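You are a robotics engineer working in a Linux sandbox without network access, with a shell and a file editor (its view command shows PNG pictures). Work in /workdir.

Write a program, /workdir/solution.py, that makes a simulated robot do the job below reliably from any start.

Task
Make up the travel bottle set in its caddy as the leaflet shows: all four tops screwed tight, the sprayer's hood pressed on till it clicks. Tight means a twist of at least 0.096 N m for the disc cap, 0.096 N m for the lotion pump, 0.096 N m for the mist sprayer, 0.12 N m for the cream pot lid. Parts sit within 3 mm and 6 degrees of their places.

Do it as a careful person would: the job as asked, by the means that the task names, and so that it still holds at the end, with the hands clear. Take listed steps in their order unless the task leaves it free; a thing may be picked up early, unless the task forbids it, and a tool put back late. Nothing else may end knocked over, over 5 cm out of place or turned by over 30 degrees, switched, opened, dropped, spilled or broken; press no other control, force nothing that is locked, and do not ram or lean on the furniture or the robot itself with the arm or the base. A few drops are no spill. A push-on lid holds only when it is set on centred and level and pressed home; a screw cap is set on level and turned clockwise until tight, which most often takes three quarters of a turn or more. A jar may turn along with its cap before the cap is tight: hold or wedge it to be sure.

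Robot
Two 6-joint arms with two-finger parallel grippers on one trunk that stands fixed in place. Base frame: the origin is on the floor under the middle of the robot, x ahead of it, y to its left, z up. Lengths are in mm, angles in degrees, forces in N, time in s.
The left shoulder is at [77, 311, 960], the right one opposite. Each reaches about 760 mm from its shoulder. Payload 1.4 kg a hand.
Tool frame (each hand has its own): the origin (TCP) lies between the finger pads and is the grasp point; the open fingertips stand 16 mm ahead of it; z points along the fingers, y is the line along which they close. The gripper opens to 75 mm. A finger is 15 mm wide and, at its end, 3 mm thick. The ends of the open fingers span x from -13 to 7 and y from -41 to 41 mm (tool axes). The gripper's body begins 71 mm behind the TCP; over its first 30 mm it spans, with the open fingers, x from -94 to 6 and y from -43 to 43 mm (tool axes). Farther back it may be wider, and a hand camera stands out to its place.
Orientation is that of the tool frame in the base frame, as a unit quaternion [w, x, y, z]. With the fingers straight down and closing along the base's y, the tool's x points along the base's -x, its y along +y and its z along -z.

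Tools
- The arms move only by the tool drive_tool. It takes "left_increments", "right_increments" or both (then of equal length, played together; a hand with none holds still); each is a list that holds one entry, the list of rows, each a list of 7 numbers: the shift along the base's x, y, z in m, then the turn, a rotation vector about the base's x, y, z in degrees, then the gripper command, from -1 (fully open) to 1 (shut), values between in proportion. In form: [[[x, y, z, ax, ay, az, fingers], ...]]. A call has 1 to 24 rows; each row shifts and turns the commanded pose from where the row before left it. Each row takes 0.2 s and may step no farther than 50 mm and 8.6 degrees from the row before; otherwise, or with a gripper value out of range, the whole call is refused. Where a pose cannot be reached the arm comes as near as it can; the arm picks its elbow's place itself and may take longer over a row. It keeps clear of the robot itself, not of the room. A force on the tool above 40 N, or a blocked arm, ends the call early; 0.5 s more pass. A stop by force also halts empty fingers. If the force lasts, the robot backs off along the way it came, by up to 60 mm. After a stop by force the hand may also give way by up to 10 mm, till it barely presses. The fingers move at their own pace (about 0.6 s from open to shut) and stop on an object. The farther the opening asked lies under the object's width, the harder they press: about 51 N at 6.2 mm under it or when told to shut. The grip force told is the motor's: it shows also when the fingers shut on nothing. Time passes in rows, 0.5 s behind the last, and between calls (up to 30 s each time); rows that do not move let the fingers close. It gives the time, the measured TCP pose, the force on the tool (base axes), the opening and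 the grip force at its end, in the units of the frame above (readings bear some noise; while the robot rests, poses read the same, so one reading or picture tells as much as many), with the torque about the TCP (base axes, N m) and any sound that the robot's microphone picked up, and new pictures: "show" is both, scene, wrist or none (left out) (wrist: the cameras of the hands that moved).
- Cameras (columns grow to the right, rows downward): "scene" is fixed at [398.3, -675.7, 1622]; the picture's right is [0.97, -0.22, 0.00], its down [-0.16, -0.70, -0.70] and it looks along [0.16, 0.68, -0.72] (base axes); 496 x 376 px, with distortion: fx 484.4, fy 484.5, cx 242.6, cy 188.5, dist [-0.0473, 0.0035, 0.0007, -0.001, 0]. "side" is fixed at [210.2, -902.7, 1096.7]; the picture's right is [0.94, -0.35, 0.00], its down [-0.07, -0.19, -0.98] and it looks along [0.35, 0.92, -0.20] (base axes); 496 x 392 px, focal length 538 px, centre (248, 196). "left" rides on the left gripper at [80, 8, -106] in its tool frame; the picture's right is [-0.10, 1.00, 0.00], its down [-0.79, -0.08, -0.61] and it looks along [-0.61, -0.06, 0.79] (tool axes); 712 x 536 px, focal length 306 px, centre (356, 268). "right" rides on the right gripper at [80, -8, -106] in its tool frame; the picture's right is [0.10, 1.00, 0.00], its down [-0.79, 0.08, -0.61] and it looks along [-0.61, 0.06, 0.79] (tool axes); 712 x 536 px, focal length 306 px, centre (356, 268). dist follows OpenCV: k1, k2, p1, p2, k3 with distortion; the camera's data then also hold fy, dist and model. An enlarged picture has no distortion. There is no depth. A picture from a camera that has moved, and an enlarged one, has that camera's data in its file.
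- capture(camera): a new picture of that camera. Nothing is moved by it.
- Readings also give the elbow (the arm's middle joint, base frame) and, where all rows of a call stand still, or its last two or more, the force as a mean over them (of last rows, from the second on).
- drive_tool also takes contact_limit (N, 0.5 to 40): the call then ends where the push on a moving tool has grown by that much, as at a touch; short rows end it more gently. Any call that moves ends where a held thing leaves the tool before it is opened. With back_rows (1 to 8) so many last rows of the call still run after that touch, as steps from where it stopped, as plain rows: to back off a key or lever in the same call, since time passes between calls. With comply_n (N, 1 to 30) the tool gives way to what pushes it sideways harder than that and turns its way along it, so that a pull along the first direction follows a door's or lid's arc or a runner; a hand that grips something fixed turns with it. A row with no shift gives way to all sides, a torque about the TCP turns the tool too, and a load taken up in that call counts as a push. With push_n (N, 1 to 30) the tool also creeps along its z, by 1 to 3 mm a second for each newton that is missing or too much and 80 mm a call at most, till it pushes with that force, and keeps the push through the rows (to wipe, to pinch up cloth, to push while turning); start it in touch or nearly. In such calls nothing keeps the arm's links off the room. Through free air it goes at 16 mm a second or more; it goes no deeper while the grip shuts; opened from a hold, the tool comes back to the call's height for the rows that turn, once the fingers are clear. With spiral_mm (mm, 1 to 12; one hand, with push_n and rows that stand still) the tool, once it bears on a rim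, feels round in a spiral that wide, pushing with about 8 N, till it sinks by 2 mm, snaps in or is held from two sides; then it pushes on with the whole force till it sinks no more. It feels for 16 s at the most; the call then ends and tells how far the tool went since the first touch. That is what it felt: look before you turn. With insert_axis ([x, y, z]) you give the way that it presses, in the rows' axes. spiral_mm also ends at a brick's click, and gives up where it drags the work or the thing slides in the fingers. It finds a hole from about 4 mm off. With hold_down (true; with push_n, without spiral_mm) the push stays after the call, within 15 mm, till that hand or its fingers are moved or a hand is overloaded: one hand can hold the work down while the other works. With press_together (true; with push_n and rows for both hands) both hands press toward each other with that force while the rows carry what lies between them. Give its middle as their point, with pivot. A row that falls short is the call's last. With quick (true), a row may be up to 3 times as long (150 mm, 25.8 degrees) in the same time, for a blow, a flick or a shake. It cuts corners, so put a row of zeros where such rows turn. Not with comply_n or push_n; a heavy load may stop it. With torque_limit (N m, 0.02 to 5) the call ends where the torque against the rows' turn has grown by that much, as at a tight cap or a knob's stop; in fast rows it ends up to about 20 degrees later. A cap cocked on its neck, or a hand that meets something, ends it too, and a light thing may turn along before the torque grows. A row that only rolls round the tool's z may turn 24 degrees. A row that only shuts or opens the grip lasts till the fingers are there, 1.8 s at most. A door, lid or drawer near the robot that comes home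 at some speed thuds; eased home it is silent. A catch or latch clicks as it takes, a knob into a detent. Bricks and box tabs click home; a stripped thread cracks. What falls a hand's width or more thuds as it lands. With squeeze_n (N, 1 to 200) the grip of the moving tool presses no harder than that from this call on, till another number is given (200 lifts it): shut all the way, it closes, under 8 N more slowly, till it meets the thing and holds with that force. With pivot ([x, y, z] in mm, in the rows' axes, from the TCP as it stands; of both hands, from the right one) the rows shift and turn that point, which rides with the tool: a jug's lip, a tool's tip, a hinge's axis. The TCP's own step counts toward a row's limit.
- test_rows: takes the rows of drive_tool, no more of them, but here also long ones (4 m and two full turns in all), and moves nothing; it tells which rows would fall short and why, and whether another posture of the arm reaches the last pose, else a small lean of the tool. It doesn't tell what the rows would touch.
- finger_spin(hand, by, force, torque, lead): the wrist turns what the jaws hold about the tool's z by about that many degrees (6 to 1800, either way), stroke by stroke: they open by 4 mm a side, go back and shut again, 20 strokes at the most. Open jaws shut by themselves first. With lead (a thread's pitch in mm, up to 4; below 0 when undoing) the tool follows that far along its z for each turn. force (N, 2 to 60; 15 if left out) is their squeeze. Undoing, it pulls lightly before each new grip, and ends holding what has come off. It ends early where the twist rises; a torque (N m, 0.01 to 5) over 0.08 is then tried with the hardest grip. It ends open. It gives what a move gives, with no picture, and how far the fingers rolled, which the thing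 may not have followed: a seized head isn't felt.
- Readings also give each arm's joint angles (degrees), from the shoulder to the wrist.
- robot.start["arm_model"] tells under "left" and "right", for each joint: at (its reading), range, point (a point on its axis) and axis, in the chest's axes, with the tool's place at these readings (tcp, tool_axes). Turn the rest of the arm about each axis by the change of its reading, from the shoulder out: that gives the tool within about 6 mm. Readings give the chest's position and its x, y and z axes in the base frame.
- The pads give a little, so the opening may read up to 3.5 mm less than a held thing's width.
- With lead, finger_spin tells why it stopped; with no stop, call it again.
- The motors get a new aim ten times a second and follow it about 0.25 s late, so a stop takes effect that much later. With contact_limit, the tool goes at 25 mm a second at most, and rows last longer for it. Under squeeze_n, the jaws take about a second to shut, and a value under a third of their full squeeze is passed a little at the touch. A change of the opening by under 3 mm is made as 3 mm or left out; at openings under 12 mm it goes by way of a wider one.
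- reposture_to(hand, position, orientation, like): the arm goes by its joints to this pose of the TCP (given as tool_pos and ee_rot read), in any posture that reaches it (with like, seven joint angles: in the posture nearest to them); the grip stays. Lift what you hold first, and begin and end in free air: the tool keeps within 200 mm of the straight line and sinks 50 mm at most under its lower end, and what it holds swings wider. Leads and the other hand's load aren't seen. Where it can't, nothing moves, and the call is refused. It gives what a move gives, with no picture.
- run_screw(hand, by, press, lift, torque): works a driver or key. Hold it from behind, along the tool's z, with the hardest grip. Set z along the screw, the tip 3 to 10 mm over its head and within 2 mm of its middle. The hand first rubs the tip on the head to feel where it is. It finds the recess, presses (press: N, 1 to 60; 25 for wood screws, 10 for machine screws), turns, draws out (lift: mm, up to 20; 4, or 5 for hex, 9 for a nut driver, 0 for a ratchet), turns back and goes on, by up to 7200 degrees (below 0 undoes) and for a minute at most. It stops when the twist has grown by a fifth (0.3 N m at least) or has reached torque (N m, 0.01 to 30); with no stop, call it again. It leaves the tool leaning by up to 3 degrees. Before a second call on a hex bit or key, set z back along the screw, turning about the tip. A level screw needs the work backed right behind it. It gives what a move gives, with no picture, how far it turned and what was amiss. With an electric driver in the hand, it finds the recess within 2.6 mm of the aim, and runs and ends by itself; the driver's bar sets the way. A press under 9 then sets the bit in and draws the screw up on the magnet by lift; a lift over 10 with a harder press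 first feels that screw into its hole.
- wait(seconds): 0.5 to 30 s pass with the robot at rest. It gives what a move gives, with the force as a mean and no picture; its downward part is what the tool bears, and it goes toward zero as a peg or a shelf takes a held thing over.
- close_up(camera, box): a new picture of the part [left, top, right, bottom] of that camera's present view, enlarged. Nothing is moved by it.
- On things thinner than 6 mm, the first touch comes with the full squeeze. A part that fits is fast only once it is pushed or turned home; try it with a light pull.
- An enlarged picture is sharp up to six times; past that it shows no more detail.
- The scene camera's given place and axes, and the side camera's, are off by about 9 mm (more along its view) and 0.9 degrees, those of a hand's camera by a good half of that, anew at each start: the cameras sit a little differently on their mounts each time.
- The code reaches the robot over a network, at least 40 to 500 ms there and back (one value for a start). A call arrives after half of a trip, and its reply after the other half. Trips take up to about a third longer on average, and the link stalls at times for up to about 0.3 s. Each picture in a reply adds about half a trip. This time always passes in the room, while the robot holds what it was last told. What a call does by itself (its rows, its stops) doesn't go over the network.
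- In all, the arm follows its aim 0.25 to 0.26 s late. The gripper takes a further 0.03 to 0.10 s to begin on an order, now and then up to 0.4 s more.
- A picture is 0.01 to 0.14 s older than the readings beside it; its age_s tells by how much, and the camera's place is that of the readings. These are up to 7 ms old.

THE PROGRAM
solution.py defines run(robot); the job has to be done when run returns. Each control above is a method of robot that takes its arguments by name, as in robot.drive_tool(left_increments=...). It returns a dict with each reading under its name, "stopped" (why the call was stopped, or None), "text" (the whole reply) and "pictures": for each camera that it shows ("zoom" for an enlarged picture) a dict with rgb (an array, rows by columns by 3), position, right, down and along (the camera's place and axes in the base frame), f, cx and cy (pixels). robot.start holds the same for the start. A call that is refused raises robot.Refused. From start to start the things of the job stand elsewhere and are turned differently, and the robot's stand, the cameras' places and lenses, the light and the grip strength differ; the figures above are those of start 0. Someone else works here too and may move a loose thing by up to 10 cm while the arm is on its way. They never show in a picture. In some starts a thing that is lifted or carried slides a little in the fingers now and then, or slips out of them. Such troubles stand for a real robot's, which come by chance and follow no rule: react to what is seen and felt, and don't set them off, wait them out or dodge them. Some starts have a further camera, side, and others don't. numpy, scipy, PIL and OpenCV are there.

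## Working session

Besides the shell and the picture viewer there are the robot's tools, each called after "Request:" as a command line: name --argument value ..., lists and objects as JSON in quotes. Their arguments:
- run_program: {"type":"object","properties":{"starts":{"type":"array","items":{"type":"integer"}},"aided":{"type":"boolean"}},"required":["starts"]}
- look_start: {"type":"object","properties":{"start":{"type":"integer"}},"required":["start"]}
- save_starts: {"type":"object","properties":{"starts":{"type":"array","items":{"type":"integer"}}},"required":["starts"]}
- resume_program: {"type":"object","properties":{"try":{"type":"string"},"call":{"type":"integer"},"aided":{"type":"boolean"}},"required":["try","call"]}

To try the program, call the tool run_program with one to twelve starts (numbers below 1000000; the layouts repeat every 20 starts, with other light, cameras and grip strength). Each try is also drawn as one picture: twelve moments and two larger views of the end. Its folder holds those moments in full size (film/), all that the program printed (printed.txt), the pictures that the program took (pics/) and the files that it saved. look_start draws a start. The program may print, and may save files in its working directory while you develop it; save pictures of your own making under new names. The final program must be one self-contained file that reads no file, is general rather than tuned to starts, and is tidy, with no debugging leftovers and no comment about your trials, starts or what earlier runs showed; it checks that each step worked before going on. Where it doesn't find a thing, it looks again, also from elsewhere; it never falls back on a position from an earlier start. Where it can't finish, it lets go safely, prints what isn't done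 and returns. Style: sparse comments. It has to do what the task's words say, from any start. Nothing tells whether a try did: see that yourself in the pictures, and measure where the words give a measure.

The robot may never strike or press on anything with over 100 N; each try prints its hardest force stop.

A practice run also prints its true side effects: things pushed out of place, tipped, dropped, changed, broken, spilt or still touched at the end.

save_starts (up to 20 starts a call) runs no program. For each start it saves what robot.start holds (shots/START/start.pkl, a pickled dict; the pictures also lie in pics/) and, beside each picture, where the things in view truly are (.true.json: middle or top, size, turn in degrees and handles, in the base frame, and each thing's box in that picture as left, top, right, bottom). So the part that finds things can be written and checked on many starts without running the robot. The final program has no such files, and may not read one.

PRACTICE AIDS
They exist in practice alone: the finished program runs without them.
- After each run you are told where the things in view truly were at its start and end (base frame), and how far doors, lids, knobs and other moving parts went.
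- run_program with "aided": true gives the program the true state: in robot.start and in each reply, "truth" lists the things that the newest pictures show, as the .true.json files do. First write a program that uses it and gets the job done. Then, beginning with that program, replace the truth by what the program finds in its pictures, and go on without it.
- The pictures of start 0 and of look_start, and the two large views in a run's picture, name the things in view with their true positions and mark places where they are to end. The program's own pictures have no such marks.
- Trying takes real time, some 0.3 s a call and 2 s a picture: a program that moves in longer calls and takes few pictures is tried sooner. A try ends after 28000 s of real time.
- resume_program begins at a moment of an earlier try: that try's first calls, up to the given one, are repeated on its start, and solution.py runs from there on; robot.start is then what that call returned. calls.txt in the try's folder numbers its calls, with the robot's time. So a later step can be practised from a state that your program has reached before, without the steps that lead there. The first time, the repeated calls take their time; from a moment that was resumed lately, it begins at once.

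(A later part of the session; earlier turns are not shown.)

```bash
cd /workdir && cat src/a_geo.py src/b_models.py
```

```text
"""Makes up the travel bottle set: bottles and pot into the caddy, then the tops and the hood.

The hand cameras are fitted to the edges of the board and of the things on it. That places the
things, shows how a held thing sits in the fingers, and teaches each arm where it truly is.
Lengths are in mm and angles in degrees; poses are 4 x 4 matrices in the base frame.
"""
from functools import cache
from itertools import product, takewhile
from operator import itemgetter
from typing import NamedTuple

import cv2
import numpy as np
from scipy.linalg import block_diag
from scipy.spatial import ConvexHull
from scipy.spatial.transform import Rotation

UP = np.array([0.0, 0.0, 1.0])
first = itemgetter(0)


class Trouble(Exception):
    """A step that has not worked."""


# ---------------------------------------------------------------- poses

def rot(vector):
    return Rotation.from_rotvec(np.array(vector, float), degrees=True).as_matrix()


def rotvec(R):
    return Rotation.from_matrix(R).as_rotvec(degrees=True)


def pose(place=(0, 0, 0), R=None):
    T = np.eye(4)
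    T[:3, 3] = place
    if R is not None:
        T[:3, :3] = R
    return T


def upright(place, yaw=0.0):
    return pose(place, rot(UP * yaw))


def inv(T):
    return pose(-T[:3, :3].T @ T[:3, 3], T[:3, :3].T)


def apply(T, points):
    return np.asarray(points, float) @ T[:3, :3].T + T[:3, 3]


def nudged(T, d):
    """T shifted by d[:3] and turned about its own origin by d[3:]."""
    return pose(T[:3, 3] + d[:3], rot(d[3:]) @ T[:3, :3])


def gap(A, B):
    """The nudge that takes B to A."""
    return np.r_[A[:3, 3] - B[:3, 3], rotvec(A[:3, :3] @ B[:3, :3].T)]


def shifted(T, shift):
    return pose(T[:3, 3] + shift, T[:3, :3])


def turn_about(point, vector):
    R = rot(vector)
    return pose(point - R @ point, R)


def between(A, B, step=20.0, turn=5.0):
    """Even steps from A to B, without A."""
    d = gap(B, A)
    n = int(np.ceil(max(norm(d[:3]) / step, norm(d[3:]) / turn, 0.5)))
    return [nudged(A, d * (k + 1) / n) for k in range(n)]


def yaw_of(T):
    return np.degrees(np.arctan2(T[1, 0] - T[0, 1], T[0, 0] + T[1, 1]))


def heading_of(T):
    """Where a hand points, by the line along which it closes."""
    return np.degrees(np.arctan2(-T[0, 1], T[1, 1]))


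def lean_of(T):
    return np.degrees(np.arccos(np.clip(T[2, 2], -1, 1)))


def wrap(angle, period=360.0):
    return (angle + period / 2) % period - period / 2


def unit(v):
    return v / np.maximum(np.linalg.norm(v, axis=-1, keepdims=True), 1e-9)


def norm(v):
    return float(np.linalg.norm(v))


def grid(*axes):
    return np.stack(np.meshgrid(*axes, indexing='ij'), -1).reshape(-1, len(axes)).astype(float)


# ---------------------------------------------------------------- shapes

class Solid:
    """A convex lump with the name of its colour."""

    def __init__(self, corners, colour):
        self.corners = np.array(corners, float)
        hull = ConvexHull(self.corners)
        self.planes = hull.equations[np.unique(hull.equations.round(3), axis=0, return_index=True)[1]]
        self.faces, self.normals = self.corners[hull.simplices], hull.equations[:, :3]
        self.middle = self.corners.mean(0)
        self.radius = np.linalg.norm(self.corners - self.middle, axis=1).max()
        self.colour = colour

    def distance(self, points):
        return (points @ self.planes[:, :3].T + self.planes[:, 3]).max(-1)

    def skin(self, spacing):
        """Points spread over the surface, and their normals."""
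        a, b, c = self.faces.transpose(1, 0, 2)
        areas = np.cumsum(np.linalg.norm(np.cross(b - a, c - a), axis=1) / 2)
        k = np.arange(max(6, int(areas[-1] / spacing ** 2))) + 0.5
        face = np.searchsorted(areas, k / len(k) * areas[-1])
        s, t = np.sqrt(k * 0.7548777 % 1)[:, None], (k * 0.5698403 % 1)[:, None]
        return a[face] * (1 - s) + b[face] * s * (1 - t) + c[face] * s * t, self.normals[face]


class Shape:
    """Solids, and points on the edges that a camera can see of them.

    An edge point is: place, tangent, radius of its rounding (signed, for the side), the
    direction in which it faces, the least cosine with that direction, and a weight.
    """

    def __init__(self, step=2.5):
        self.step, self.solids, self.edges = step, [], np.zeros((0, 12))

    def points(self, P, T, radius=0.0, facing=(0, 0, 0), cosine=-1.0, weight=1.0):
        rows = np.zeros((len(P), 12))
        rows[:, :3], rows[:, 3:6], rows[:, 6] = P, unit(np.asarray(T, float)), radius
        rows[:, 7:10], rows[:, 10], rows[:, 11] = facing, cosine, weight
        self.edges = np.vstack([self.edges, rows])

    def line(self, a, b, step=None, **options):
        a, b = np.array(a, float), np.array(b, float)
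        n = max(2, int(norm(b - a) / (step or self.step)))
        self.points(a + np.outer((np.arange(n) + 0.5) / n, b - a), b - a, **options)

    def loop(self, corners, **options):
        for a, b in zip(corners, np.roll(corners, -1, axis=0)):
            self.line(a, b, **options)

    def ring(self, r, z, **options):
        a = np.linspace(0, 2 * np.pi, max(16, int(4 * np.pi * r / self.step)), endpoint=False)
        self.points(np.c_[r * np.cos(a), r * np.sin(a), z + 0 * a], np.c_[-np.sin(a), np.cos(a), 0 * a], **options)

    def drum(self, r, z0, z1, colour, outline=True):
        a = np.linspace(0, 2 * np.pi, 16, endpoint=False)
        self.solids.append(Solid([(r * np.cos(t), r * np.sin(t), z) for t in a for z in (z0, z1)], colour))
        for side in (r, -r) if outline else ():
            self.line((0, 0, z0 + 0.5), (0, 0, z1 - 0.5), step=self.step / 2, radius=side)

    def block(self, low, high, colour, rounding=0.0, outline=True):
        low, high = np.array(low, float), np.array(high, float)
        middle, half, axes = (low + high) / 2, (high - low) / 2 - rounding, np.eye(3)
        signs = grid((-1, 1), (-1, 1), (-1, 1))
        self.solids.append(Solid([middle + s * (half + rounding * e) for s in signs for e in axes], colour))
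        for k in range(3) if outline else ():
            for i, j in grid((-1, 1), (-1, 1)):
                out = i * axes[k - 1] + j * axes[k - 2]
                a, b = middle + (out - axes[k]) * half, middle + (out + axes[k]) * half
                if rounding:
                    for side in (rounding, -rounding):
                        self.line(a, b, radius=side, facing=unit(out), cosine=0.7)
                else:
                    self.line(a, b)

    def label(self, middle, facing, half_width, half_height, colour):
        middle, facing = np.array(middle, float), np.array(facing, float)
        side = np.cross(UP, facing) * half_width
        corners = np.array([middle + i * side + j * half_height * UP for i, j in ((-1, -1), (1, -1), (1, 1), (-1, 1))])
        self.loop(corners, facing=facing, cosine=0.25)
        self.solids.append(Solid(np.vstack([corners, corners - 0.1 * facing]), colour))

    def finish(self, spacing):
        """Spreads coloured spots over the outside."""
        skins = [s.skin(spacing) for s in self.solids]
        P, N = (np.vstack([skin[k] for skin in skins]) for k in (0, 1))
        colours = np.concatenate([[list(COLOURS).index(s.colour)] * len(skin[0]) for s, skin in zip(self.solids, skins)])
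        outside = np.all([s.distance(P + 0.05 * N) > 0 for s in self.solids], axis=0)
        outside &= np.all([s.distance(P + 0.15 * N) > 0 for s in self.solids], axis=0)
        self.spots, self.normals, self.colours = P[outside], N[outside], colours[outside]
        self.corners = np.vstack([s.corners for s in self.solids])
        self.middle = (self.corners.min(0) + self.corners.max(0)) / 2
        return self


def hidden(eye, points, placed_solids, shrink=0.45):
    """Which of the points lie behind one of the solids, given as (pose, solid)."""
    out = np.zeros(len(points), bool)
    rays = points - eye
    length2 = (rays ** 2).sum(1)
    for T, solid in placed_solids:
        to_middle = apply(T, solid.middle) - eye
        t = np.clip(rays @ to_middle / length2, 0, 1)
        miss2 = ((rays * t[:, None] - to_middle) ** 2).sum(1)
        near = np.flatnonzero((miss2 < (solid.radius - min(shrink, 0)) ** 2) & ~out)
        if len(near):
            normals = solid.planes[:, :3] @ T[:3, :3].T
            outside = normals @ (eye - T[:3, 3]) + solid.planes[:, 3] + shrink
            rate = rays[near] @ normals.T
            cross = -outside / np.where(np.abs(rate) < 1e-9, 1e-9, rate)
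            enter = np.where(rate < 0, cross, 0).max(1)
            out[near] = np.maximum(enter, 0) < np.where(rate >= 0, cross, 1).min(1).clip(None, 1)
    return out


# ---------------------------------------------------------------- the things; each stands on its origin

# Against the board: log red/green, log blue/green, log brightness; spread of hue and of brightness.
COLOURS = {
    'grey': (0.0, 0.0, -0.05, 0.035, 0.18), 'table': (0.21, -0.35, 0.3, 0.05, 0.25),
    'wood': (0.32, -0.47, -0.3, 0.06, 0.4), 'green': (-0.42, -0.47, -0.2, 0.07, 0.4),
    'orange': (0.5, -0.76, -0.1, 0.07, 0.4), 'blue': (-0.45, 0.31, -0.15, 0.06, 0.4),
    'pink': (0.42, 0.09, 0.0, 0.06, 0.4), 'sky': (-0.2, 0.14, 0.1, 0.04, 0.35),
    'white': (0.05, -0.1, 0.42, 0.04, 0.3), 'black': (0.0, -0.02, -1.15, 0.06, 0.3),
    'finger': (0.07, -0.13, -0.9, 0.07, 0.3),
}
BOARD = (150.0, 260.0, 8.0)
BLOCK_HEIGHT = 65.4
CADDY_FLOOR = 6.0
POCKETS = {'green': (96.0, 22.9, 33.8), 'orange': (32.0, 22.9, 33.8), 'blue': (-32.0, 22.9, 33.8),
           'pot': (-98.0, 26.9, 25.8)}
TUBE = 60.0


def square(x, y, half, z):
    return [(x + i * half, y + j * half, z) for i, j in ((-1, -1), (1, -1), (1, 1), (-1, 1))]


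def board_shape():
    s = Shape(6.0)
    s.block((-BOARD[0], -BOARD[1], -BOARD[2]), (BOARD[0], BOARD[1], 0), 'grey', 3.85)
    return s.finish(25)


def block_shape():
    s = Shape(3.5)
    s.block((-19.9, -67.4, 0), (19.9, 67.4, BLOCK_HEIGHT), 'wood')
    return s.finish(10)


def caddy_shape():
    s = Shape(3.0)
    s.block((-40, -135, 0), (40, 135, CADDY_FLOOR), 'wood', 1.5)
    for name, (y, half, top) in POCKETS.items():
        s.loop(square(0, y, half, top))
        s.loop(square(0, y, half - 3.2, top), weight=0.5)
        for low, high in zip(square(0, y, half, CADDY_FLOOR), square(0, y, half, top)):
            s.line(low, high)
        outer, inner = square(0, y, half, CADDY_FLOOR), square(0, y, half - 4, CADDY_FLOOR)
        for k in range(4):
            foot = np.array([outer[k - 1], outer[k], inner[k - 1], inner[k]])
            s.solids.append(Solid(np.vstack([foot, foot + (top - CADDY_FLOOR) * UP]), 'wood'))
        if name != 'pot':
            s.label((-half - 0.12, y, 19.2), (-1, 0, 0), 20, 6, name)
    return s.finish(9)


def flask_shape(colour, half, shoulder, neck, lip, bore, top, label):
    s = Shape()
    s.block((-half, -half, 0), (half, half, shoulder), colour, 4.3)
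    s.drum(neck, shoulder + 1, top - 2, colour)
    s.drum(lip, shoulder, top, colour, outline=False)
    s.ring(lip, top, weight=0.5)
    s.ring(bore, top)
    for facing in np.array([(1, 0, 0), (-1, 0, 0), (0, 1, 0), (0, -1, 0)]):
        s.label(facing * (half + 0.12) + UP * label[0], facing, *label[1:], 'white')
    return s.finish(6)


def bottle_shape(colour):
    return flask_shape(colour, 17.1, 74.5, 8.9, 8.2, 6.4, 88.8, (51.8, 12.6, 9.2))


def pot_shape():
    return flask_shape('pink', 21.05, 39.9, 17.2, 16.5, 15.0, 50.9, (28.7, 15.1, 7.6))


def cup_shape(colour, r, side, top):
    s = Shape()
    s.drum(r, 0, side, colour)
    s.drum(r - 1, side, top, colour, outline=False)
    s.ring(r, 0)
    s.ring(r, side)
    return s


def disc_shape():
    s = Shape()
    s.drum(12.8, 0, 15, 'black')
    s.drum(12.3, 15, 23, 'black')
    s.drum(9.5, 23, 24.4, 'green', outline=False)
    s.ring(12.8, 0)
    s.ring(9.5, 24.4)
    return s.finish(3.5)


def collar_shape():
    s = cup_shape('white', 13.05, 15.7, 16.6)
    for side in (1.6, -1.6):
        s.line((0, 0, -TUBE + 2), (0, 0, -1), radius=side)
    return s


def pump_shape():
    s = collar_shape()
    s.drum(3.9, 16.6, 27.8, 'white')
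    s.drum(8.47, 27.8, 35.8, 'orange')
    s.ring(8.47, 27.8)
    s.ring(8.47, 35.8)
    s.block((-20, -3, 30), (-7, 3, 36), 'orange', 1.2)
    return s.finish(3.0)


def sprayer_shape():
    s = collar_shape()
    s.drum(9.5, 16.6, 24.3, 'white')
    s.drum(5.87, 24.3, 35.8, 'blue')
    s.ring(5.87, 24.3)
    s.ring(5.87, 35.8)
    return s.finish(3.0)


# ---------------------------------------------------------------- the hand, in the tool's frame

@cache
def hand_solids(opening):
    """Fingers and body, as far as the hand's own camera sees them."""
    tip = [(x, y, 15.5) for x in (6.5, -7) for y in (-0.3, 2.2)]
    knee = [(x, y, -11) for x in (6.5, -31) for y in (0, 6.5)]
    root = [(x, y, z) for x, z in ((6.5, -54), (6.5, -63), (-72, -54), (-90, -63)) for y in (2.5, 25)]
    fingers = [Solid((np.array(part) + (0, opening / 2, 0)) * (1, side, 1), 'finger')
               for side in (1, -1) for part in (tip + knee, knee + root)]
    return fingers + [Solid(grid((-94, 7), (-47, 47), (-60, -100)), 'finger')]


@cache
def hand_points(opening, camera):
    """Points all over the hand, for keeping it clear of things."""
    fingers, body = hand_solids(opening)[:4], hand_solids(opening)[4]
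    wrist = Solid(grid((-85, -5), (-40, 40), (-100, -200)), 'finger')
    eye = Solid(camera + grid((-12, 16), (-13, 13), (-16, 12)), 'finger')
    stalk = Solid(np.vstack([camera + grid((-8, 8), (-10, 10), (-25, -8)), grid((-5,), (-10, 10), (-150, -115))]), 'finger')
    spacings = zip(fingers + [body, wrist, eye, stalk], (4, 8, 4, 8, 12, 25, 8, 15))
    return np.vstack([part for solid, spacing in spacings for part in (solid.skin(spacing)[0], solid.corners)])


def finger_shape(opening):
    s = Shape(2.0)
    lines = [((6, 2, 14), (6, 6.15, -9.4), 2), ((6.4, 7.4, -14.5), (6.4, 20.57, -46), 2),
             ((6, 0.3, 15.3), (6, 1.5, 15.3), 0.15), ((-10.05, -0.59, 13), (-49.1, 1.63, -30.75), 4)]
    for side in (1, -1):
        for a, b, step in lines if opening > 30 else lines[:3]:
            s.line(*(np.array([a, b]) + (0, opening * 0.5085, 0)) * (1, side, 1), step=step)
    return s
```

```bash
cd /workdir && cat src/c_vision.py
```

```text
# ---------------------------------------------------------------- pictures

class Picture:
    """A pinhole picture. Its camera's pose is kept apart, since that is what gets fitted."""

    def __init__(self, data, zoom=1.0):
        self.rgb, self.f, self.centre, self.zoom = data['rgb'], data['f'], np.array([data['cx'], data['cy']]), zoom
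        if data.get('dist') is not None and np.any(data['dist']):
            K = np.array([[data['f'], 0, data['cx']], [0, data.get('fy', data['f']), data['cy']], [0, 0, 1]])
            square_pixels = K.copy()
            square_pixels[1, 1] = self.f
            self.rgb = cv2.undistort(self.rgb, K, np.array(data['dist'], float), None, square_pixels)
        U, _, V = np.linalg.svd(np.c_[data['right'], data['down'], data['along']])
        self.given = pose(data['position'], U @ V)
        self.size = np.array(self.rgb.shape[1::-1])
        self.smooth = cv2.GaussianBlur(self.rgb.astype('f4'), (0, 0), 0.7)
        logs = np.log(cv2.GaussianBlur(self.smooth, (0, 0), 0.8) + 4)
        self.tones = np.dstack([logs[..., 0] - logs[..., 1], logs[..., 2] - logs[..., 1], logs.mean(2)])
        self.white, self.likeness = None, None

    def project(self, camera, points):
        local = (points - camera[:3, 3]) @ camera[:3, :3]
        depth = np.maximum(local[..., 2:], 1.0)
        return self.centre + self.f * local[..., :2] / depth, local[..., 2]

    def inside(self, pixels, margin=0):
        return ((pixels > margin) & (pixels < self.size - 1 - margin)).all(-1)

    def index(self, pixels):
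        whole = np.clip(pixels, 0, self.size - 1).astype(int)
        return whole[..., 1], whole[..., 0]

    def colours(self):
        """The log likelihood of each colour at each pixel."""
        if self.likeness is None:
            red, blue, bright = cv2.split(self.tones - self.white.astype('f4'))
            layers = []
            for r, b, level, hue_spread, spread in COLOURS.values():
                strength = np.clip((red * r + blue * b) / (r * r + b * b + 1e-6), 0.8, 1.35)
                d2 = ((red - strength * r) ** 2 + (blue - strength * b) ** 2) / hue_spread ** 2
                d2 += ((bright - level) / spread) ** 2
                layers.append(-2.5 * np.log1p(d2 / 4) - 0.5 * np.log(hue_spread * spread / 0.01))
            self.likeness = np.array(layers, 'f4')
        return self.likeness

    def edge_strength(self):
        """The picture's structure tensor, with strong and faint edges brought near each other."""
        gx, gy = (cv2.Sobel(self.smooth, -1, *order, scale=0.125) for order in ((1, 0), (0, 1)))
        tensor = np.dstack([(gx * gx).sum(2), (gx * gy).sum(2), (gy * gy).sum(2)])
        return cv2.GaussianBlur(tensor / (tensor[..., :1] + tensor[..., 2:] + 60), (0, 0), 1.0)

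    def nearest_edges(self, camera, points, tangents, reach):
        """For each point: the likeliest edge across it, the direction across, and how far to trust it."""
        pixels = self.project(camera, points)[0]
        along = unit(self.project(camera, points + 0.1 * tangents)[0] - pixels)
        across = np.c_[-along[:, 1], along[:, 0]]
        s = np.arange(-reach - 1.5, reach + 1.51, 0.5)
        profile = 0
        for shift in (-1.5, 0, 1.5):
            q = (pixels[:, None] + s[None, :, None] * across[:, None] + shift * along[:, None] - 0.5).astype('f4')
            profile = profile + cv2.remap(self.smooth, q[..., 0], q[..., 1], cv2.INTER_LINEAR,
                                          borderMode=cv2.BORDER_REPLICATE) / 3
        slope, s = np.linalg.norm(profile[:, 2:] - profile[:, :-2], axis=2), s[1:-1]
        middle = slope[:, 1:-1]
        peaks = (middle > slope[:, :-2]) & (middle >= slope[:, 2:]) & (middle > 3)
        merit = np.where(peaks, middle / (middle + 15) * np.exp(-(s[1:-1] / reach) ** 2), 0)
        rows, best = np.arange(len(points)), merit.argmax(1) + 1
        a, b, c = (slope[rows, best + k] for k in (-1, 0, 1))
        found = merit.max(1) > 0
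        offset = np.where(found, s[best] + 0.25 * (a - c) / np.minimum(a - 2 * b + c, -1e-6), 0)
        return pixels + offset[:, None] * across, across, np.where(found, b / (b + 10), 0)


def outline(eye, shape, T):
    """The shape's edge points as seen from the eye: places, tangents and weights."""
    E, R = shape.edges, T[:3, :3]
    P, tangents, facing, radius = apply(T, E[:, :3]), E[:, 3:6] @ R.T, E[:, 7:10] @ R.T, E[:, 6]
    view = eye - P
    square_on = view - (view * tangents).sum(1)[:, None] * tangents
    k = np.minimum(np.abs(radius) / np.maximum(np.linalg.norm(square_on, axis=1), 1e-6), 1)[:, None]
    out = np.sign(radius)[:, None] * unit(np.cross(tangents, square_on)) * np.sqrt(1 - k ** 2) + unit(square_on) * k
    seen = np.where(radius != 0, (out * facing).sum(1), (unit(view) * facing).sum(1)) >= E[:, 10]
    return (P + np.abs(radius)[:, None] * out)[seen], tangents[seen], E[seen, 11]


def seek(score, spread, rounds=9, tries=400, seed=0):
    """The nudge with the best score, by a shrinking cloud of random ones, and that score."""
    rng, spread = np.random.default_rng(seed), np.array(spread, float)
    mean, root, best = np.zeros(len(spread)), np.diag(spread), np.zeros(len(spread))
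    for _ in range(rounds):
        cloud = np.vstack([best, mean, mean + rng.standard_normal((tries, len(root))) @ root])
        scores = score(cloud)
        elite = cloud[np.argsort(-scores)[:tries // 12]]
        best, mean = elite[0], elite.mean(0)
        root = np.vstack([(elite - mean) * 1.15 / np.sqrt(len(elite)), np.diag(spread) * 0.01])
    return best, scores.max()


def scatter(points, origin, nudges):
    """The points under each of the nudges about the origin."""
    return (points - origin) @ rot(nudges[:, 3:]).transpose(0, 2, 1) + (origin + nudges[:, :3])[:, None]


# ---------------------------------------------------------------- the scene

# How far a thing may shift and turn, in the axes of what it rides on.
FIXED = (0.01,) * 6
STANDING = (2, 2, 0.02, 0.02, 0.02, 3)
SEATED = (0.6, 0.6, 0.1, 0.1, 0.1, 2)
THREADED = (0.2, 0.2, 1, 0.1, 0.1, 5)
LOOSE = (2, 2, 4, 4, 4, 5)
GRIPPED = (0.05, 0.1, 0.1, 0.1, 0.05, 0.1)
SLIPPED = (5, 0.4, 5, 1.5, 12, 1.5)


class Thing:
    """A rigid thing. It rides on its parent, a thing or an arm, give or take its slack."""

    def __init__(self, name, shape, period=0):
        self.name, self.shape, self.period = name, shape, period
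        self.local, self.parent, self.slack, self.rest = None, None, STANDING, None
        self.match, self.support, self.doubt = 0.0, 0, None

    @property
    def T(self):
        return self.parent.T @ self.local if self.parent else self.local

    @property
    def place(self):
        return self.T[:3, 3]

    def put(self, T, parent=None, slack=STANDING):
        self.parent, self.slack, self.rest = parent, slack, None
        self.move(T)

    def seat(self, parent, local, slack):
        """Puts it where it has to be on its parent; each fit begins from there."""
        self.parent, self.slack, self.rest, self.local = parent, slack, local, local

    def lose(self):
        self.local, self.parent, self.rest = None, None, None

    @property
    def known(self):
        return all(t.local is not None for t in self.line() if isinstance(t, Thing))

    def move(self, T):
        self.local = inv(self.parent.T) @ T if self.parent else T

    def freedom(self):
        """Its slack, as one nudge in each row."""
        return np.array(self.slack)[:, None] * np.kron(np.eye(2), self.parent.T[:3, :3].T if self.parent else np.eye(3))

    def line(self):
        """This thing and all that it rides on."""
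        if isinstance(self.parent, Thing):
            return [self] + self.parent.line()
        return [self, self.parent] if self.parent else [self]

    def solids(self):
        T = self.T
        return [(T, solid) for solid in self.shape.solids]


class Eye:
    """A camera that stands still."""

    def __init__(self, name, T, shift, turn):
        self.name, self.T, self.spread = name, T, np.diag(np.square([shift] * 3 + [turn] * 3, dtype=float))
        self.white, self.masks = np.array([-0.04, -0.01, 4.5]), []

    @property
    def camera(self):
        return self.T

    def covariance(self):
        return self.spread

    def learn(self, expected, covariance):
        self.spread = covariance + np.diag(np.square([0.3] * 3 + [0.03] * 3))

    def solids(self):
        return self.masks


def rim(out, step=12):
    """Points round the board, so far outside its edge."""
    x, y = BOARD[0] + out, BOARD[1] + out
    along_x, along_y = np.arange(-BOARD[0] + 20, BOARD[0] - 19, step), np.arange(-BOARD[1] + 20, BOARD[1] - 19, step)
    z = (-BOARD[2] if out > 0 else 0,)
    return np.vstack([grid((-x, x), along_y, z), grid(along_x, (-y, y), z)])


class View:
    """Pictures from one place, by an eye (an arm or a fixed camera), of the things known so far."""

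    def __init__(self, eye, pictures, things):
        self.eye, self.pictures, self.picture, self.all = eye, pictures, pictures[0], things
        self.tensor, self.picture.white = None, eye.white

    def freeze(self):
        """Keeps the view usable after its arm has moved on."""
        eye = Eye(self.eye.name, self.eye.camera, 1, 0.2)
        eye.white, eye.masks, self.eye = self.eye.white, self.eye.solids(), eye
        return self

    @property
    def things(self):
        return [t for t in self.all if t.known]

    def edges(self, things):
        """The edge points of the things that nothing hides, and whose they are."""
        eye = self.eye.camera[:3, 3]
        parts = [outline(eye, t.shape, t.T) for t in things]
        P, tangents, weights = (np.concatenate([part[k] for part in parts]) for k in range(3))
        owner = np.repeat(np.arange(len(things)), [len(part[0]) for part in parts])
        pixels, depth = self.picture.project(self.eye.camera, P)
        keep = np.flatnonzero(self.picture.inside(pixels, 4) & (depth > 30))
        keep = keep[~hidden(eye, P[keep], self.eye.solids(), -1.2)]
        keep = keep[~hidden(eye, P[keep], [s for t in self.things for s in t.solids()])]
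        return P[keep], tangents[keep], weights[keep], owner[keep]

    def paint(self, without=()):
        """The colour (-1: unknown) and the depth that each pixel should have."""
        camera, picture = self.eye.camera, self.picture
        colour = np.full(picture.size[::-1], -1, 'i4')
        depth = np.full(picture.size[::-1], 1e4, 'f4')
        board = self.all[0]
        table = Solid(grid((-BOARD[0] - 35, BOARD[0] + 35), (-BOARD[1] - 35, BOARD[1] + 35), (-9, -8)), 'table')
        solids = [s for t in self.things[1:] if not any(w in t.line() for w in without) for s in t.solids()]
        solids += self.eye.solids()
        ranges = [1e4 if s.radius > 100 else norm(apply(T, s.middle) - camera[:3, 3]) for T, s in solids]
        order = [(1e4, (board.T, table)), (1e4, board.solids()[0])] + sorted(zip(ranges, solids), key=lambda r: -r[0])
        for far, (T, solid) in order:
            P = apply(T, solid.corners)
            if (picture.project(camera, P)[1] < 20).any():
                P = np.vstack([(P[:, None] * t + P[None] * (1 - t)).reshape(-1, 3) for t in np.linspace(0, 0.5, 10)])
            pixels, z = picture.project(camera, P)
            if (z >= 20).sum() > 3:
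                hull = cv2.convexHull(pixels[z >= 20].astype('i4'))
                cv2.fillConvexPoly(colour, hull, list(COLOURS).index(solid.colour))
                cv2.fillConvexPoly(depth, hull, 0.0 if solid.colour == 'finger' else far)
        return colour, depth

    def balance(self):
        """Takes the board's grey as the white point, where enough of it shows."""
        tones = self.picture.tones[self.paint()[0] == 0]
        tones = tones[np.abs(tones[:, :2] - self.eye.white[:2]).sum(1) < 0.3]
        if len(tones) > 1500:
            self.eye.white = np.median(tones, 0)
        self.picture.white, self.picture.likeness = self.eye.white, None

    def evidence(self, thing, most=400):
        """A function that rates poses (places, turns) of the thing by how well they explain the colours.

        It gives the sum over the spots in view, and the sum that a perfect match would give.
        """
        camera, picture, shape = self.eye.camera, self.picture, thing.shape
        colour, depth = self.paint([thing])
        likeness = picture.colours()
        ground = np.take_along_axis(likeness, np.maximum(colour, 0)[None], 0)[0]
        ground = np.where(colour < 0, np.maximum(likeness.max(0) - 1.5, -4), np.maximum(ground, -4.5))
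        ground = np.maximum(ground, likeness[list(COLOURS).index('grey')] - 1)
        gain = np.clip((likeness - ground) / 2.5, -1, 1)
        every = 1 + len(shape.spots) // most
        spots, normals, colours = shape.spots[::every], shape.normals[::every], shape.colours[::every]
        worth = np.where(colours == list(COLOURS).index('white'), 0.3, 1.0)

        def rate(places, turns):
            sums = []
            for k in range(0, len(places), 1500):
                R = turns[k:k + 1500].transpose(0, 2, 1)
                P = spots @ R + places[k:k + 1500, None]
                pixels, z = picture.project(camera, P)
                rays = camera[:3, 3] - P
                far = np.linalg.norm(rays, axis=2)
                v, u = picture.index(pixels)
                area = np.maximum((normals @ R * rays).sum(2) / far, 0) * worth
                area *= picture.inside(pixels) & (z > 30) & (far < depth[v, u] + 10)
                sums.append(np.c_[(area * gain[colours, v, u]).sum(1), area.sum(1)])
            return np.vstack(sums).T / (worth.sum() / 4)
        return rate

    def share(self, thing):
        """How much of the thing is in view where it is taken to be, and how well that part matches in colour."""
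        gain, most = self.evidence(thing)(thing.place[None], thing.T[None, :3, :3])[:, 0]
        return most, gain / max(most, 1e-3)

    def edge_merit(self, points, tangents, origin):
        """A function that rates nudges of the points by the edges under them."""
        camera, picture = self.eye.camera, self.picture
        if self.tensor is None:
            self.tensor = picture.edge_strength()
        along = unit(picture.project(camera, points + tangents)[0] - picture.project(camera, points)[0])
        a, b = -along[:, 1], along[:, 0]
        pattern = np.c_[a * a - b * b / 2, 3 * a * b, b * b - a * a / 2]

        def rate(nudges):
            v, u = picture.index(picture.project(camera, scatter(points, origin, nudges))[0])
            return (self.tensor[v, u] * pattern).sum(2).mean(1)
        return rate

    def aim(self, goes=1):
        """Moves the eye, within its doubt, to where colours and edges suit the scene best."""
        eye, picture, board = self.eye, self.picture, self.all[0]
        still = [t for t in self.things if eye not in t.line()]
        P, colours = [apply(board.T, rim(out)) for out in (-20, -5, 5, 20)], [0, 0, 1, 1]
        colours = [np.full(len(points), colour) for points, colour in zip(P, colours)]
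        P += [apply(t.T, t.shape.spots[::3]) for t in still[1:]]
        P, colours = np.vstack(P), np.concatenate(colours + [t.shape.colours[::3] for t in still[1:]])
        shown = ~hidden(eye.camera[:3, 3], P, [s for t in self.things[1:] for s in t.solids()])
        P, colours, likeness = P[shown], colours[shown], picture.colours()
        suits = np.clip((likeness - likeness.max(0)) / 2.5, -1, 0) + 0.5
        suits[1] -= 2 * np.clip(suits[0] - suits[1], 0, 1)  # things may hide the board, but no grey lies beside it
        suits[:, self.paint()[1] == 0] = 0
        points, tangents, _, _ = self.edges(still)
        every = 1 + len(points) // 400
        edges = self.edge_merit(points[::every], tangents[::every], eye.T[:3, 3]) if len(points) > 20 else None
        root = np.linalg.cholesky(eye.covariance()).T

        def score(draws):
            pixels, z = picture.project(eye.camera, scatter(P, eye.T[:3, 3], -draws @ root))
            colour = (suits[(colours, *picture.index(pixels))] * (picture.inside(pixels) & (z > 30))).mean(1)
            return 2 * colour + (edges(-draws @ root) if edges else 0) - 0.003 * (draws ** 2).sum(1)
        d = -max((seek(score, [1.3] * 6, 14, 700, seed) for seed in range(goes)), key=lambda found: found[1])[0] @ root
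        eye.T = inv(shifted(turn_about(eye.T[:3, 3], d[3:]), d[:3])) @ eye.T

    def snap(self, thing, reach=2.0):
        """Moves the thing, within so many times its slack, to where colours and edges suit it best."""
        T, root = thing.T, reach * thing.freedom()
        middle = apply(T, thing.shape.middle) if thing.slack[4] > 1 else T[:3, 3]
        P, tangents, _, _ = self.edges([t for t in self.things if thing in t.line()])
        if len(P) < 12:
            return
        every = 1 + len(P) // 300
        colours, edges = self.evidence(thing), self.edge_merit(P[::every], tangents[::every], middle)

        def score(draws):
            nudges = draws @ root
            gain = colours(scatter(T[None, :3, 3], middle, nudges)[:, 0], rot(nudges[:, 3:]) @ T[:3, :3])[0]
            return gain + edges(nudges) - 0.01 * (draws ** 2).sum(1)
        d = seek(score, np.ones(6))[0] @ root
        thing.move(shifted(turn_about(middle, d[3:]) @ T, d[:3]))

    def fit(self, expected, reaches=(5, 3.5, 2.5, 2, 1.5)):
        """Fits the eye, expected at the given pose, and all things to the edges; gives the eye's covariance."""
        things, eye = self.things, self.eye
        nodes = [eye] + things
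        rides = np.array([[node in t.line() for node in nodes] for t in things], float)
        rides[:, 0] -= 1
        prior = block_diag(*map(np.linalg.inv, [eye.covariance()] + [t.freedom().T @ t.freedom() for t in things]))
        total = np.r_[gap(eye.T, expected), np.zeros(6 * len(things))]
        for reach in reaches:
            P, tangents, weights, owner = self.edges(things)
            camera, origins, rows = eye.camera, np.array([node.T[:3, 3] for node in nodes]), []
            for picture in self.pictures:
                pixels, depth = picture.project(camera, P)
                k = np.flatnonzero(picture.inside(pixels, 5))
                if not len(k):
                    continue
                width = reach * picture.zoom ** 0.75
                target, across, trust = picture.nearest_edges(camera, P[k], tangents[k], width)
                depthwise = -(across * (pixels[k] - picture.centre)).sum(1) / picture.f
                slope = (np.c_[across, depthwise] * (picture.f / depth[k])[:, None]) @ camera[:3, :3].T
                lever = np.radians(np.cross(P[k, None] - origins, slope[:, None]))
                J = np.concatenate([slope[:, None] + 0 * lever, lever], 2) * rides[owner[k]][:, :, None]
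                noise = 0.6 + (0.25 * picture.f / depth[k]) ** 2
                rows.append((J.reshape(len(k), -1), ((pixels[k] - target) * across).sum(1),
                             trust * weights[k] / noise, np.full(len(k), width), owner[k]))
            if not rows:
                return eye.covariance()
            J, miss, trust, width, whose = (np.concatenate([row[i] for row in rows]) for i in range(5))
            step = np.zeros(len(prior))
            for _ in range(4):
                w = trust / (1 + ((miss + J @ step) * 3.5 / width) ** 2) * (1.5 / reach) ** 2
                H = prior + J.T @ (J * w[:, None])
                step = -np.linalg.solve(H, J.T @ (w * miss) + prior @ total)
            total += step
            locals_ = [nudged(t.T, step[6 * k + 6:6 * k + 12]) for k, t in enumerate(things)]
            locals_ = [inv(t.parent.T) @ T if t.parent else T for t, T in zip(things, locals_)]
            for thing, local in zip(things, locals_):
                thing.local = local
            eye.T = nudged(eye.T, step[:6])
        close = (np.abs(miss + J @ step) < 0.65 * width) & (trust > 0)
        covariance = np.linalg.inv(H)
        for k, thing in enumerate(things):
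            thing.support = int((whose == k).sum())
            thing.match = close[whose == k].mean() if thing.support else 0.0
            thing.doubt = np.sqrt(np.diag(covariance)[6 * k + 6:6 * k + 12])
        return covariance[:6, :6]
```

```bash
cd /workdir && cat src/d_arm.py
```

```text
# ---------------------------------------------------------------- the arms

UPPER_ARM, FOREARM, WRIST_LINK, WRIST_TO_TOOL = 264.0, 252.2, 73.9, np.array([44.6, 0.0, 166.1])
LOWEST = np.array([-140, -80, 30, -82, -80, -112])
HIGHEST = np.array([140, 110, 165, 82, 80, 112])
FRICTION = np.array([0.11, 0.47, 0.03, 0.14, 0.18, 0.13])  # degrees by which a joint trails
STIFFNESS = np.radians([80, 80, 80, 10, 10, 10])  # N m per degree


def hand_turn(heading, tilt):
    """Fingers down, then tilted forward and headed; they close level."""
    return rot(UP * heading) @ rot((0, -tilt, 0)) @ np.diag([-1.0, 1.0, -1.0])


def posture(shoulder, T):
    """Joint angles, joint axes and a point on each, for a pose of the tool."""
    R = T[:3, :3]
    wrist = T[:3, 3] - R @ WRIST_TO_TOOL
    heading = np.arctan2(wrist[1] - shoulder[1], wrist[0] - shoulder[0])
    out = np.array([np.cos(heading), np.sin(heading), 0])
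    side = np.array([-out[1], out[0], 0])
    link = unit(R[:, 2] - R[:, 2] @ side * side)
    knuckle, hinge = wrist - WRIST_LINK * link, shoulder + 20 * out
    r, z = (knuckle - hinge) @ out, (knuckle - hinge)[2]
    bend = np.arccos(np.clip((r * r + z * z - UPPER_ARM ** 2 - FOREARM ** 2) / (2 * UPPER_ARM * FOREARM), -1, 1))
    rise = np.arctan2(z, r) + np.arctan2(FOREARM * np.sin(bend), UPPER_ARM + FOREARM * np.cos(bend))
    elbow = hinge + UPPER_ARM * (np.cos(rise) * out + np.sin(rise) * UP)
    pitch, swing = np.arctan2(link @ out, -link[2]), np.cross(link, side)
    angles = np.degrees([heading, np.pi / 2 - rise, bend, np.pi / 2 + rise - bend - pitch,
                         np.arcsin(R[:, 2] @ side), np.arctan2(R[:, 1] @ swing, -R[:, 0] @ swing)])
    angles += (0, 0, 13.8, -13.8, 0, 0)
    return angles, np.array([UP, side, side, side, swing, R[:, 2]]), np.array([shoulder, hinge, elbow, knuckle, wrist, wrist])


def bent(T, axes, points, angles):
    for R, point in zip(rot(axes * angles[:, None])[::-1], points[::-1]):
        T = pose(point - R @ point, R) @ T
    return T


def levers(place, axes, points):
    """Takes a force (N) and a torque (N m) at the place to the joints' torques."""
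    return np.c_[np.cross(axes, place - points) / 1000, axes]


class Arm:
    """One arm with its camera. T is where the tool truly is, by a model of how the readings err.

    The model's terms: joint offsets, the base's pose, sag, backlash, the tool's pose, and a rest
    that fades as the arm moves on.
    """

    USUAL = np.r_[np.zeros(12), 0.03, 0.18, 0.31, 0.2, -0.13, -0.08, np.zeros(12)]
    SPREAD = np.r_[0.7, 1.2, 1.5, 3.5, 1.8, 3, 25, 25, 25, 0.6, 0.6, 1.5, 0.04, 0.1, 0.12, 0.4, 0.03, 0.04,
                   2, 1, 2.5, 0.3, 0.3, 0.3, 0.5, 0.5, 0.5, 0.1, 0.1, 0.1]

    def __init__(self, robot, name):
        self.robot, self.name, self.sign = robot, name, 1 if name == 'left' else -1
        self.shoulder = np.array(robot.start['chest position']) + (60, 300 * self.sign, 0)
        self.terms, self.terms_cov = self.USUAL.copy(), np.diag(self.SPREAD ** 2)
        self.play, self.reading, self.held, self.clicked = np.zeros(6), None, None, False
        self.white = np.array([-0.04, -0.01, 4.5])
        self.note(robot.start)
        self.mount = inv(self.reading) @ Picture(robot.start['pictures'][name]).given
        self.grip, self.command = self.opening, self.reading
        self.lead, self.droop = np.zeros(6), np.zeros(6)

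    @property
    def camera(self):
        return self.T @ self.mount

    def solids(self):
        return [(self.T, solid) for solid in hand_solids(round(self.opening))]

    def points(self, opening=None):
        return hand_points(round(self.opening if opening is None else opening), tuple(self.mount[:3, 3].round()))

    def model(self, reading, play):
        """The true pose for a reading, and its slope in the model's terms."""
        _, axes, points = posture(self.shoulder, reading)
        place, x = reading[:3, 3], self.terms
        weights = [((points[1] + points[2]) / 2, 1.0), ((points[2] + points[3]) / 2, 0.8),
                   ((points[3] + points[4]) / 2, 0.4), (0.55 * points[4] + 0.45 * place, 1.0)]
        load = np.array([sum(np.cross(at - points[j], -0.00981 * mass * UP) @ axes[j] for at, mass in weights[j - 1:])
                         for j in range(1, 5)])
        offsets = x[:6] + np.r_[0, load * x[12:16], 0] + (play[0] * x[16], 0, 0, 0, play[4] * x[17], 0)
        T = bent(reading @ pose(x[18:21], rot(x[21:24])), axes, points, offsets)
        T = nudged(shifted(turn_about(self.shoulder, x[9:12]) @ T, x[6:9]), x[24:])
        J = np.vstack([np.radians(np.cross(axes, place - points)).T, axes.T])
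        base = np.eye(6)
        base[:3, 3:] = np.radians(np.cross(np.eye(3), place - self.shoulder)).T
        return T, np.c_[J, base, J[:, 1:5] * load, (J * play)[:, [0, 4]], np.kron(np.eye(2), T[:3, :3]), np.eye(6)]

    def reading_for(self, T, play=None, rounds=3):
        reading = nudged(T, gap(self.reading, self.T))
        for _ in range(rounds):
            reading = nudged(reading, gap(T, self.model(reading, self.play if play is None else play)[0]))
        return reading

    def played(self, play, a, b):
        return np.clip(play + (posture(self.shoulder, b)[0] - posture(self.shoulder, a)[0]) / 0.15, -1, 1)

    def room(self, T):
        """Degrees to the nearest joint's limit at this pose; below 0 it is out of reach."""
        angles = posture(self.shoulder, self.reading_for(T, rounds=1))[0]
        return min((angles - LOWEST).min(), (HIGHEST - angles).min())

    def covariance(self):
        return self.slope @ self.terms_cov @ self.slope.T

    def loosen(self, keep, extra=0.0):
        self.terms[24:] *= keep
        self.terms_cov[24:] *= keep
        self.terms_cov[:, 24:] *= keep
        self.terms_cov[24:, 24:] += np.diag(self.SPREAD[24:] ** 2 * (1 - keep ** 2 + extra ** 2))

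    def learn(self, expected, covariance):
        """Takes T, as a picture has placed it, into the model."""
        seen, before = self.T, self.covariance()
        gain = self.terms_cov @ self.slope.T @ np.linalg.inv(before)
        for _ in range(3):
            self.terms += gain @ gap(seen, self.model(self.reading, self.play)[0])
        self.terms_cov -= gain @ (before - covariance) @ gain.T
        self.terms_cov = (self.terms_cov + self.terms_cov.T) / 2
        self.loosen(1.0, 0.3)
        self.T, self.slope = self.model(self.reading, self.play)

    def note(self, reply, via=None):
        w, x, y, z = reply[self.name + '_ee_rot']
        reading = pose(reply[self.name + '_tool_pos'], Rotation.from_quat([x, y, z, w]).as_matrix())
        if self.reading is not None:
            d = gap(reading, self.reading)
            self.play = self.played(self.play, self.reading if via is None else via, reading)
            self.loosen(np.exp(-(norm(d[:3]) + 3 * norm(d[3:])) / 120))
        self.reading, self.reply = reading, reply
        self.clicked |= 'click' in reply.get('text', '')
        self.opening, self.squeeze = reply[self.name + '_opening'], reply[self.name + '_finger_force']
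        self.force, self.torque = np.array(reply[self.name + '_contact_force']), np.array(reply[self.name + '_ft_torque'])
        self.T, self.slope = self.model(reading, self.play)

    def lag(self):
        """How far each joint is held back from its command, beyond friction and droop."""
        lag = posture(self.shoulder, self.command)[0] - posture(self.shoulder, self.reading)[0]
        return lag - self.lead * FRICTION - self.droop

    def push(self):
        """The force and torque that the tool exerts, from the joints' lag."""
        _, axes, points = posture(self.shoulder, self.reading)
        return np.linalg.lstsq(levers(self.reading[:3, 3], axes, points), STIFFNESS * self.lag(), rcond=0.01)[0]

    def drive(self, commands, **options):
        fingers = float(np.clip(1 - self.grip / 37.5, -1, 1))
        stops = [self.command] + commands
        commands = [T for a, b in zip(stops, commands) for T in between(a, b, 45, 8)]
        for k in range(0, len(commands), 24):
            part = commands[k:k + 24]
            rows = [[*map(float, gap(b, a) / (1000, 1000, 1000, 1, 1, 1)), fingers]
                    for a, b in zip([self.command] + part, part)]
            reply = self.robot.drive_tool(**{self.name + '_increments': [rows]}, **options)
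            self.note(reply)
            self.command = part[-1]
            if reply['stopped'] or 'out of reach' in reply['text']:
                self.command, self.lead = self.reading, np.zeros(6)
            if reply['stopped']:
                return reply['stopped']
        return None

    def follow(self, path, push=None):
        """Moves the tool through true poses, exerting a force and torque at each if given."""
        commands, reading, play = [], self.reading, self.play
        for k, T in enumerate(path):
            before = posture(self.shoulder, reading)[0]
            play = self.played(play, reading, self.reading_for(T, play, 1))
            reading = self.reading_for(T, play)
            angles, axes, points = posture(self.shoulder, reading)
            self.lead = np.clip(self.lead + (angles - before) / 0.08, -1, 1)
            offsets = self.lead * FRICTION + self.droop
            if push is not None:
                offsets = offsets + levers(reading[:3, 3], axes, points) @ push[k] / STIFFNESS
            commands.append(bent(reading, axes, points, offsets))
        return self.drive(commands)

    def glide(self, path):
        """Moves through free air, which shows how the arm droops."""
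        stopped = self.follow(path)
        if stopped:
            raise Trouble(f'the {self.name} arm was stopped: {stopped}')
        if np.abs(self.lag()).max() < 1.5:
            self.droop = self.droop + 0.5 * self.lag()

    def settle(self, T, shift=0.8, turn=0.6, tries=6):
        for _ in range(tries):
            d = gap(T, self.T)
            if norm(d[:3] * (1, 1, 0.6)) < shift and norm(d[3:]) < turn:
                break
            self.glide(between(self.T, T, 10, 3))

    def fingers(self, opening, squeeze=None):
        self.grip = opening
        self.drive([self.command] * (6 if squeeze else 3), **({'squeeze_n': squeeze} if squeeze else {}))
```

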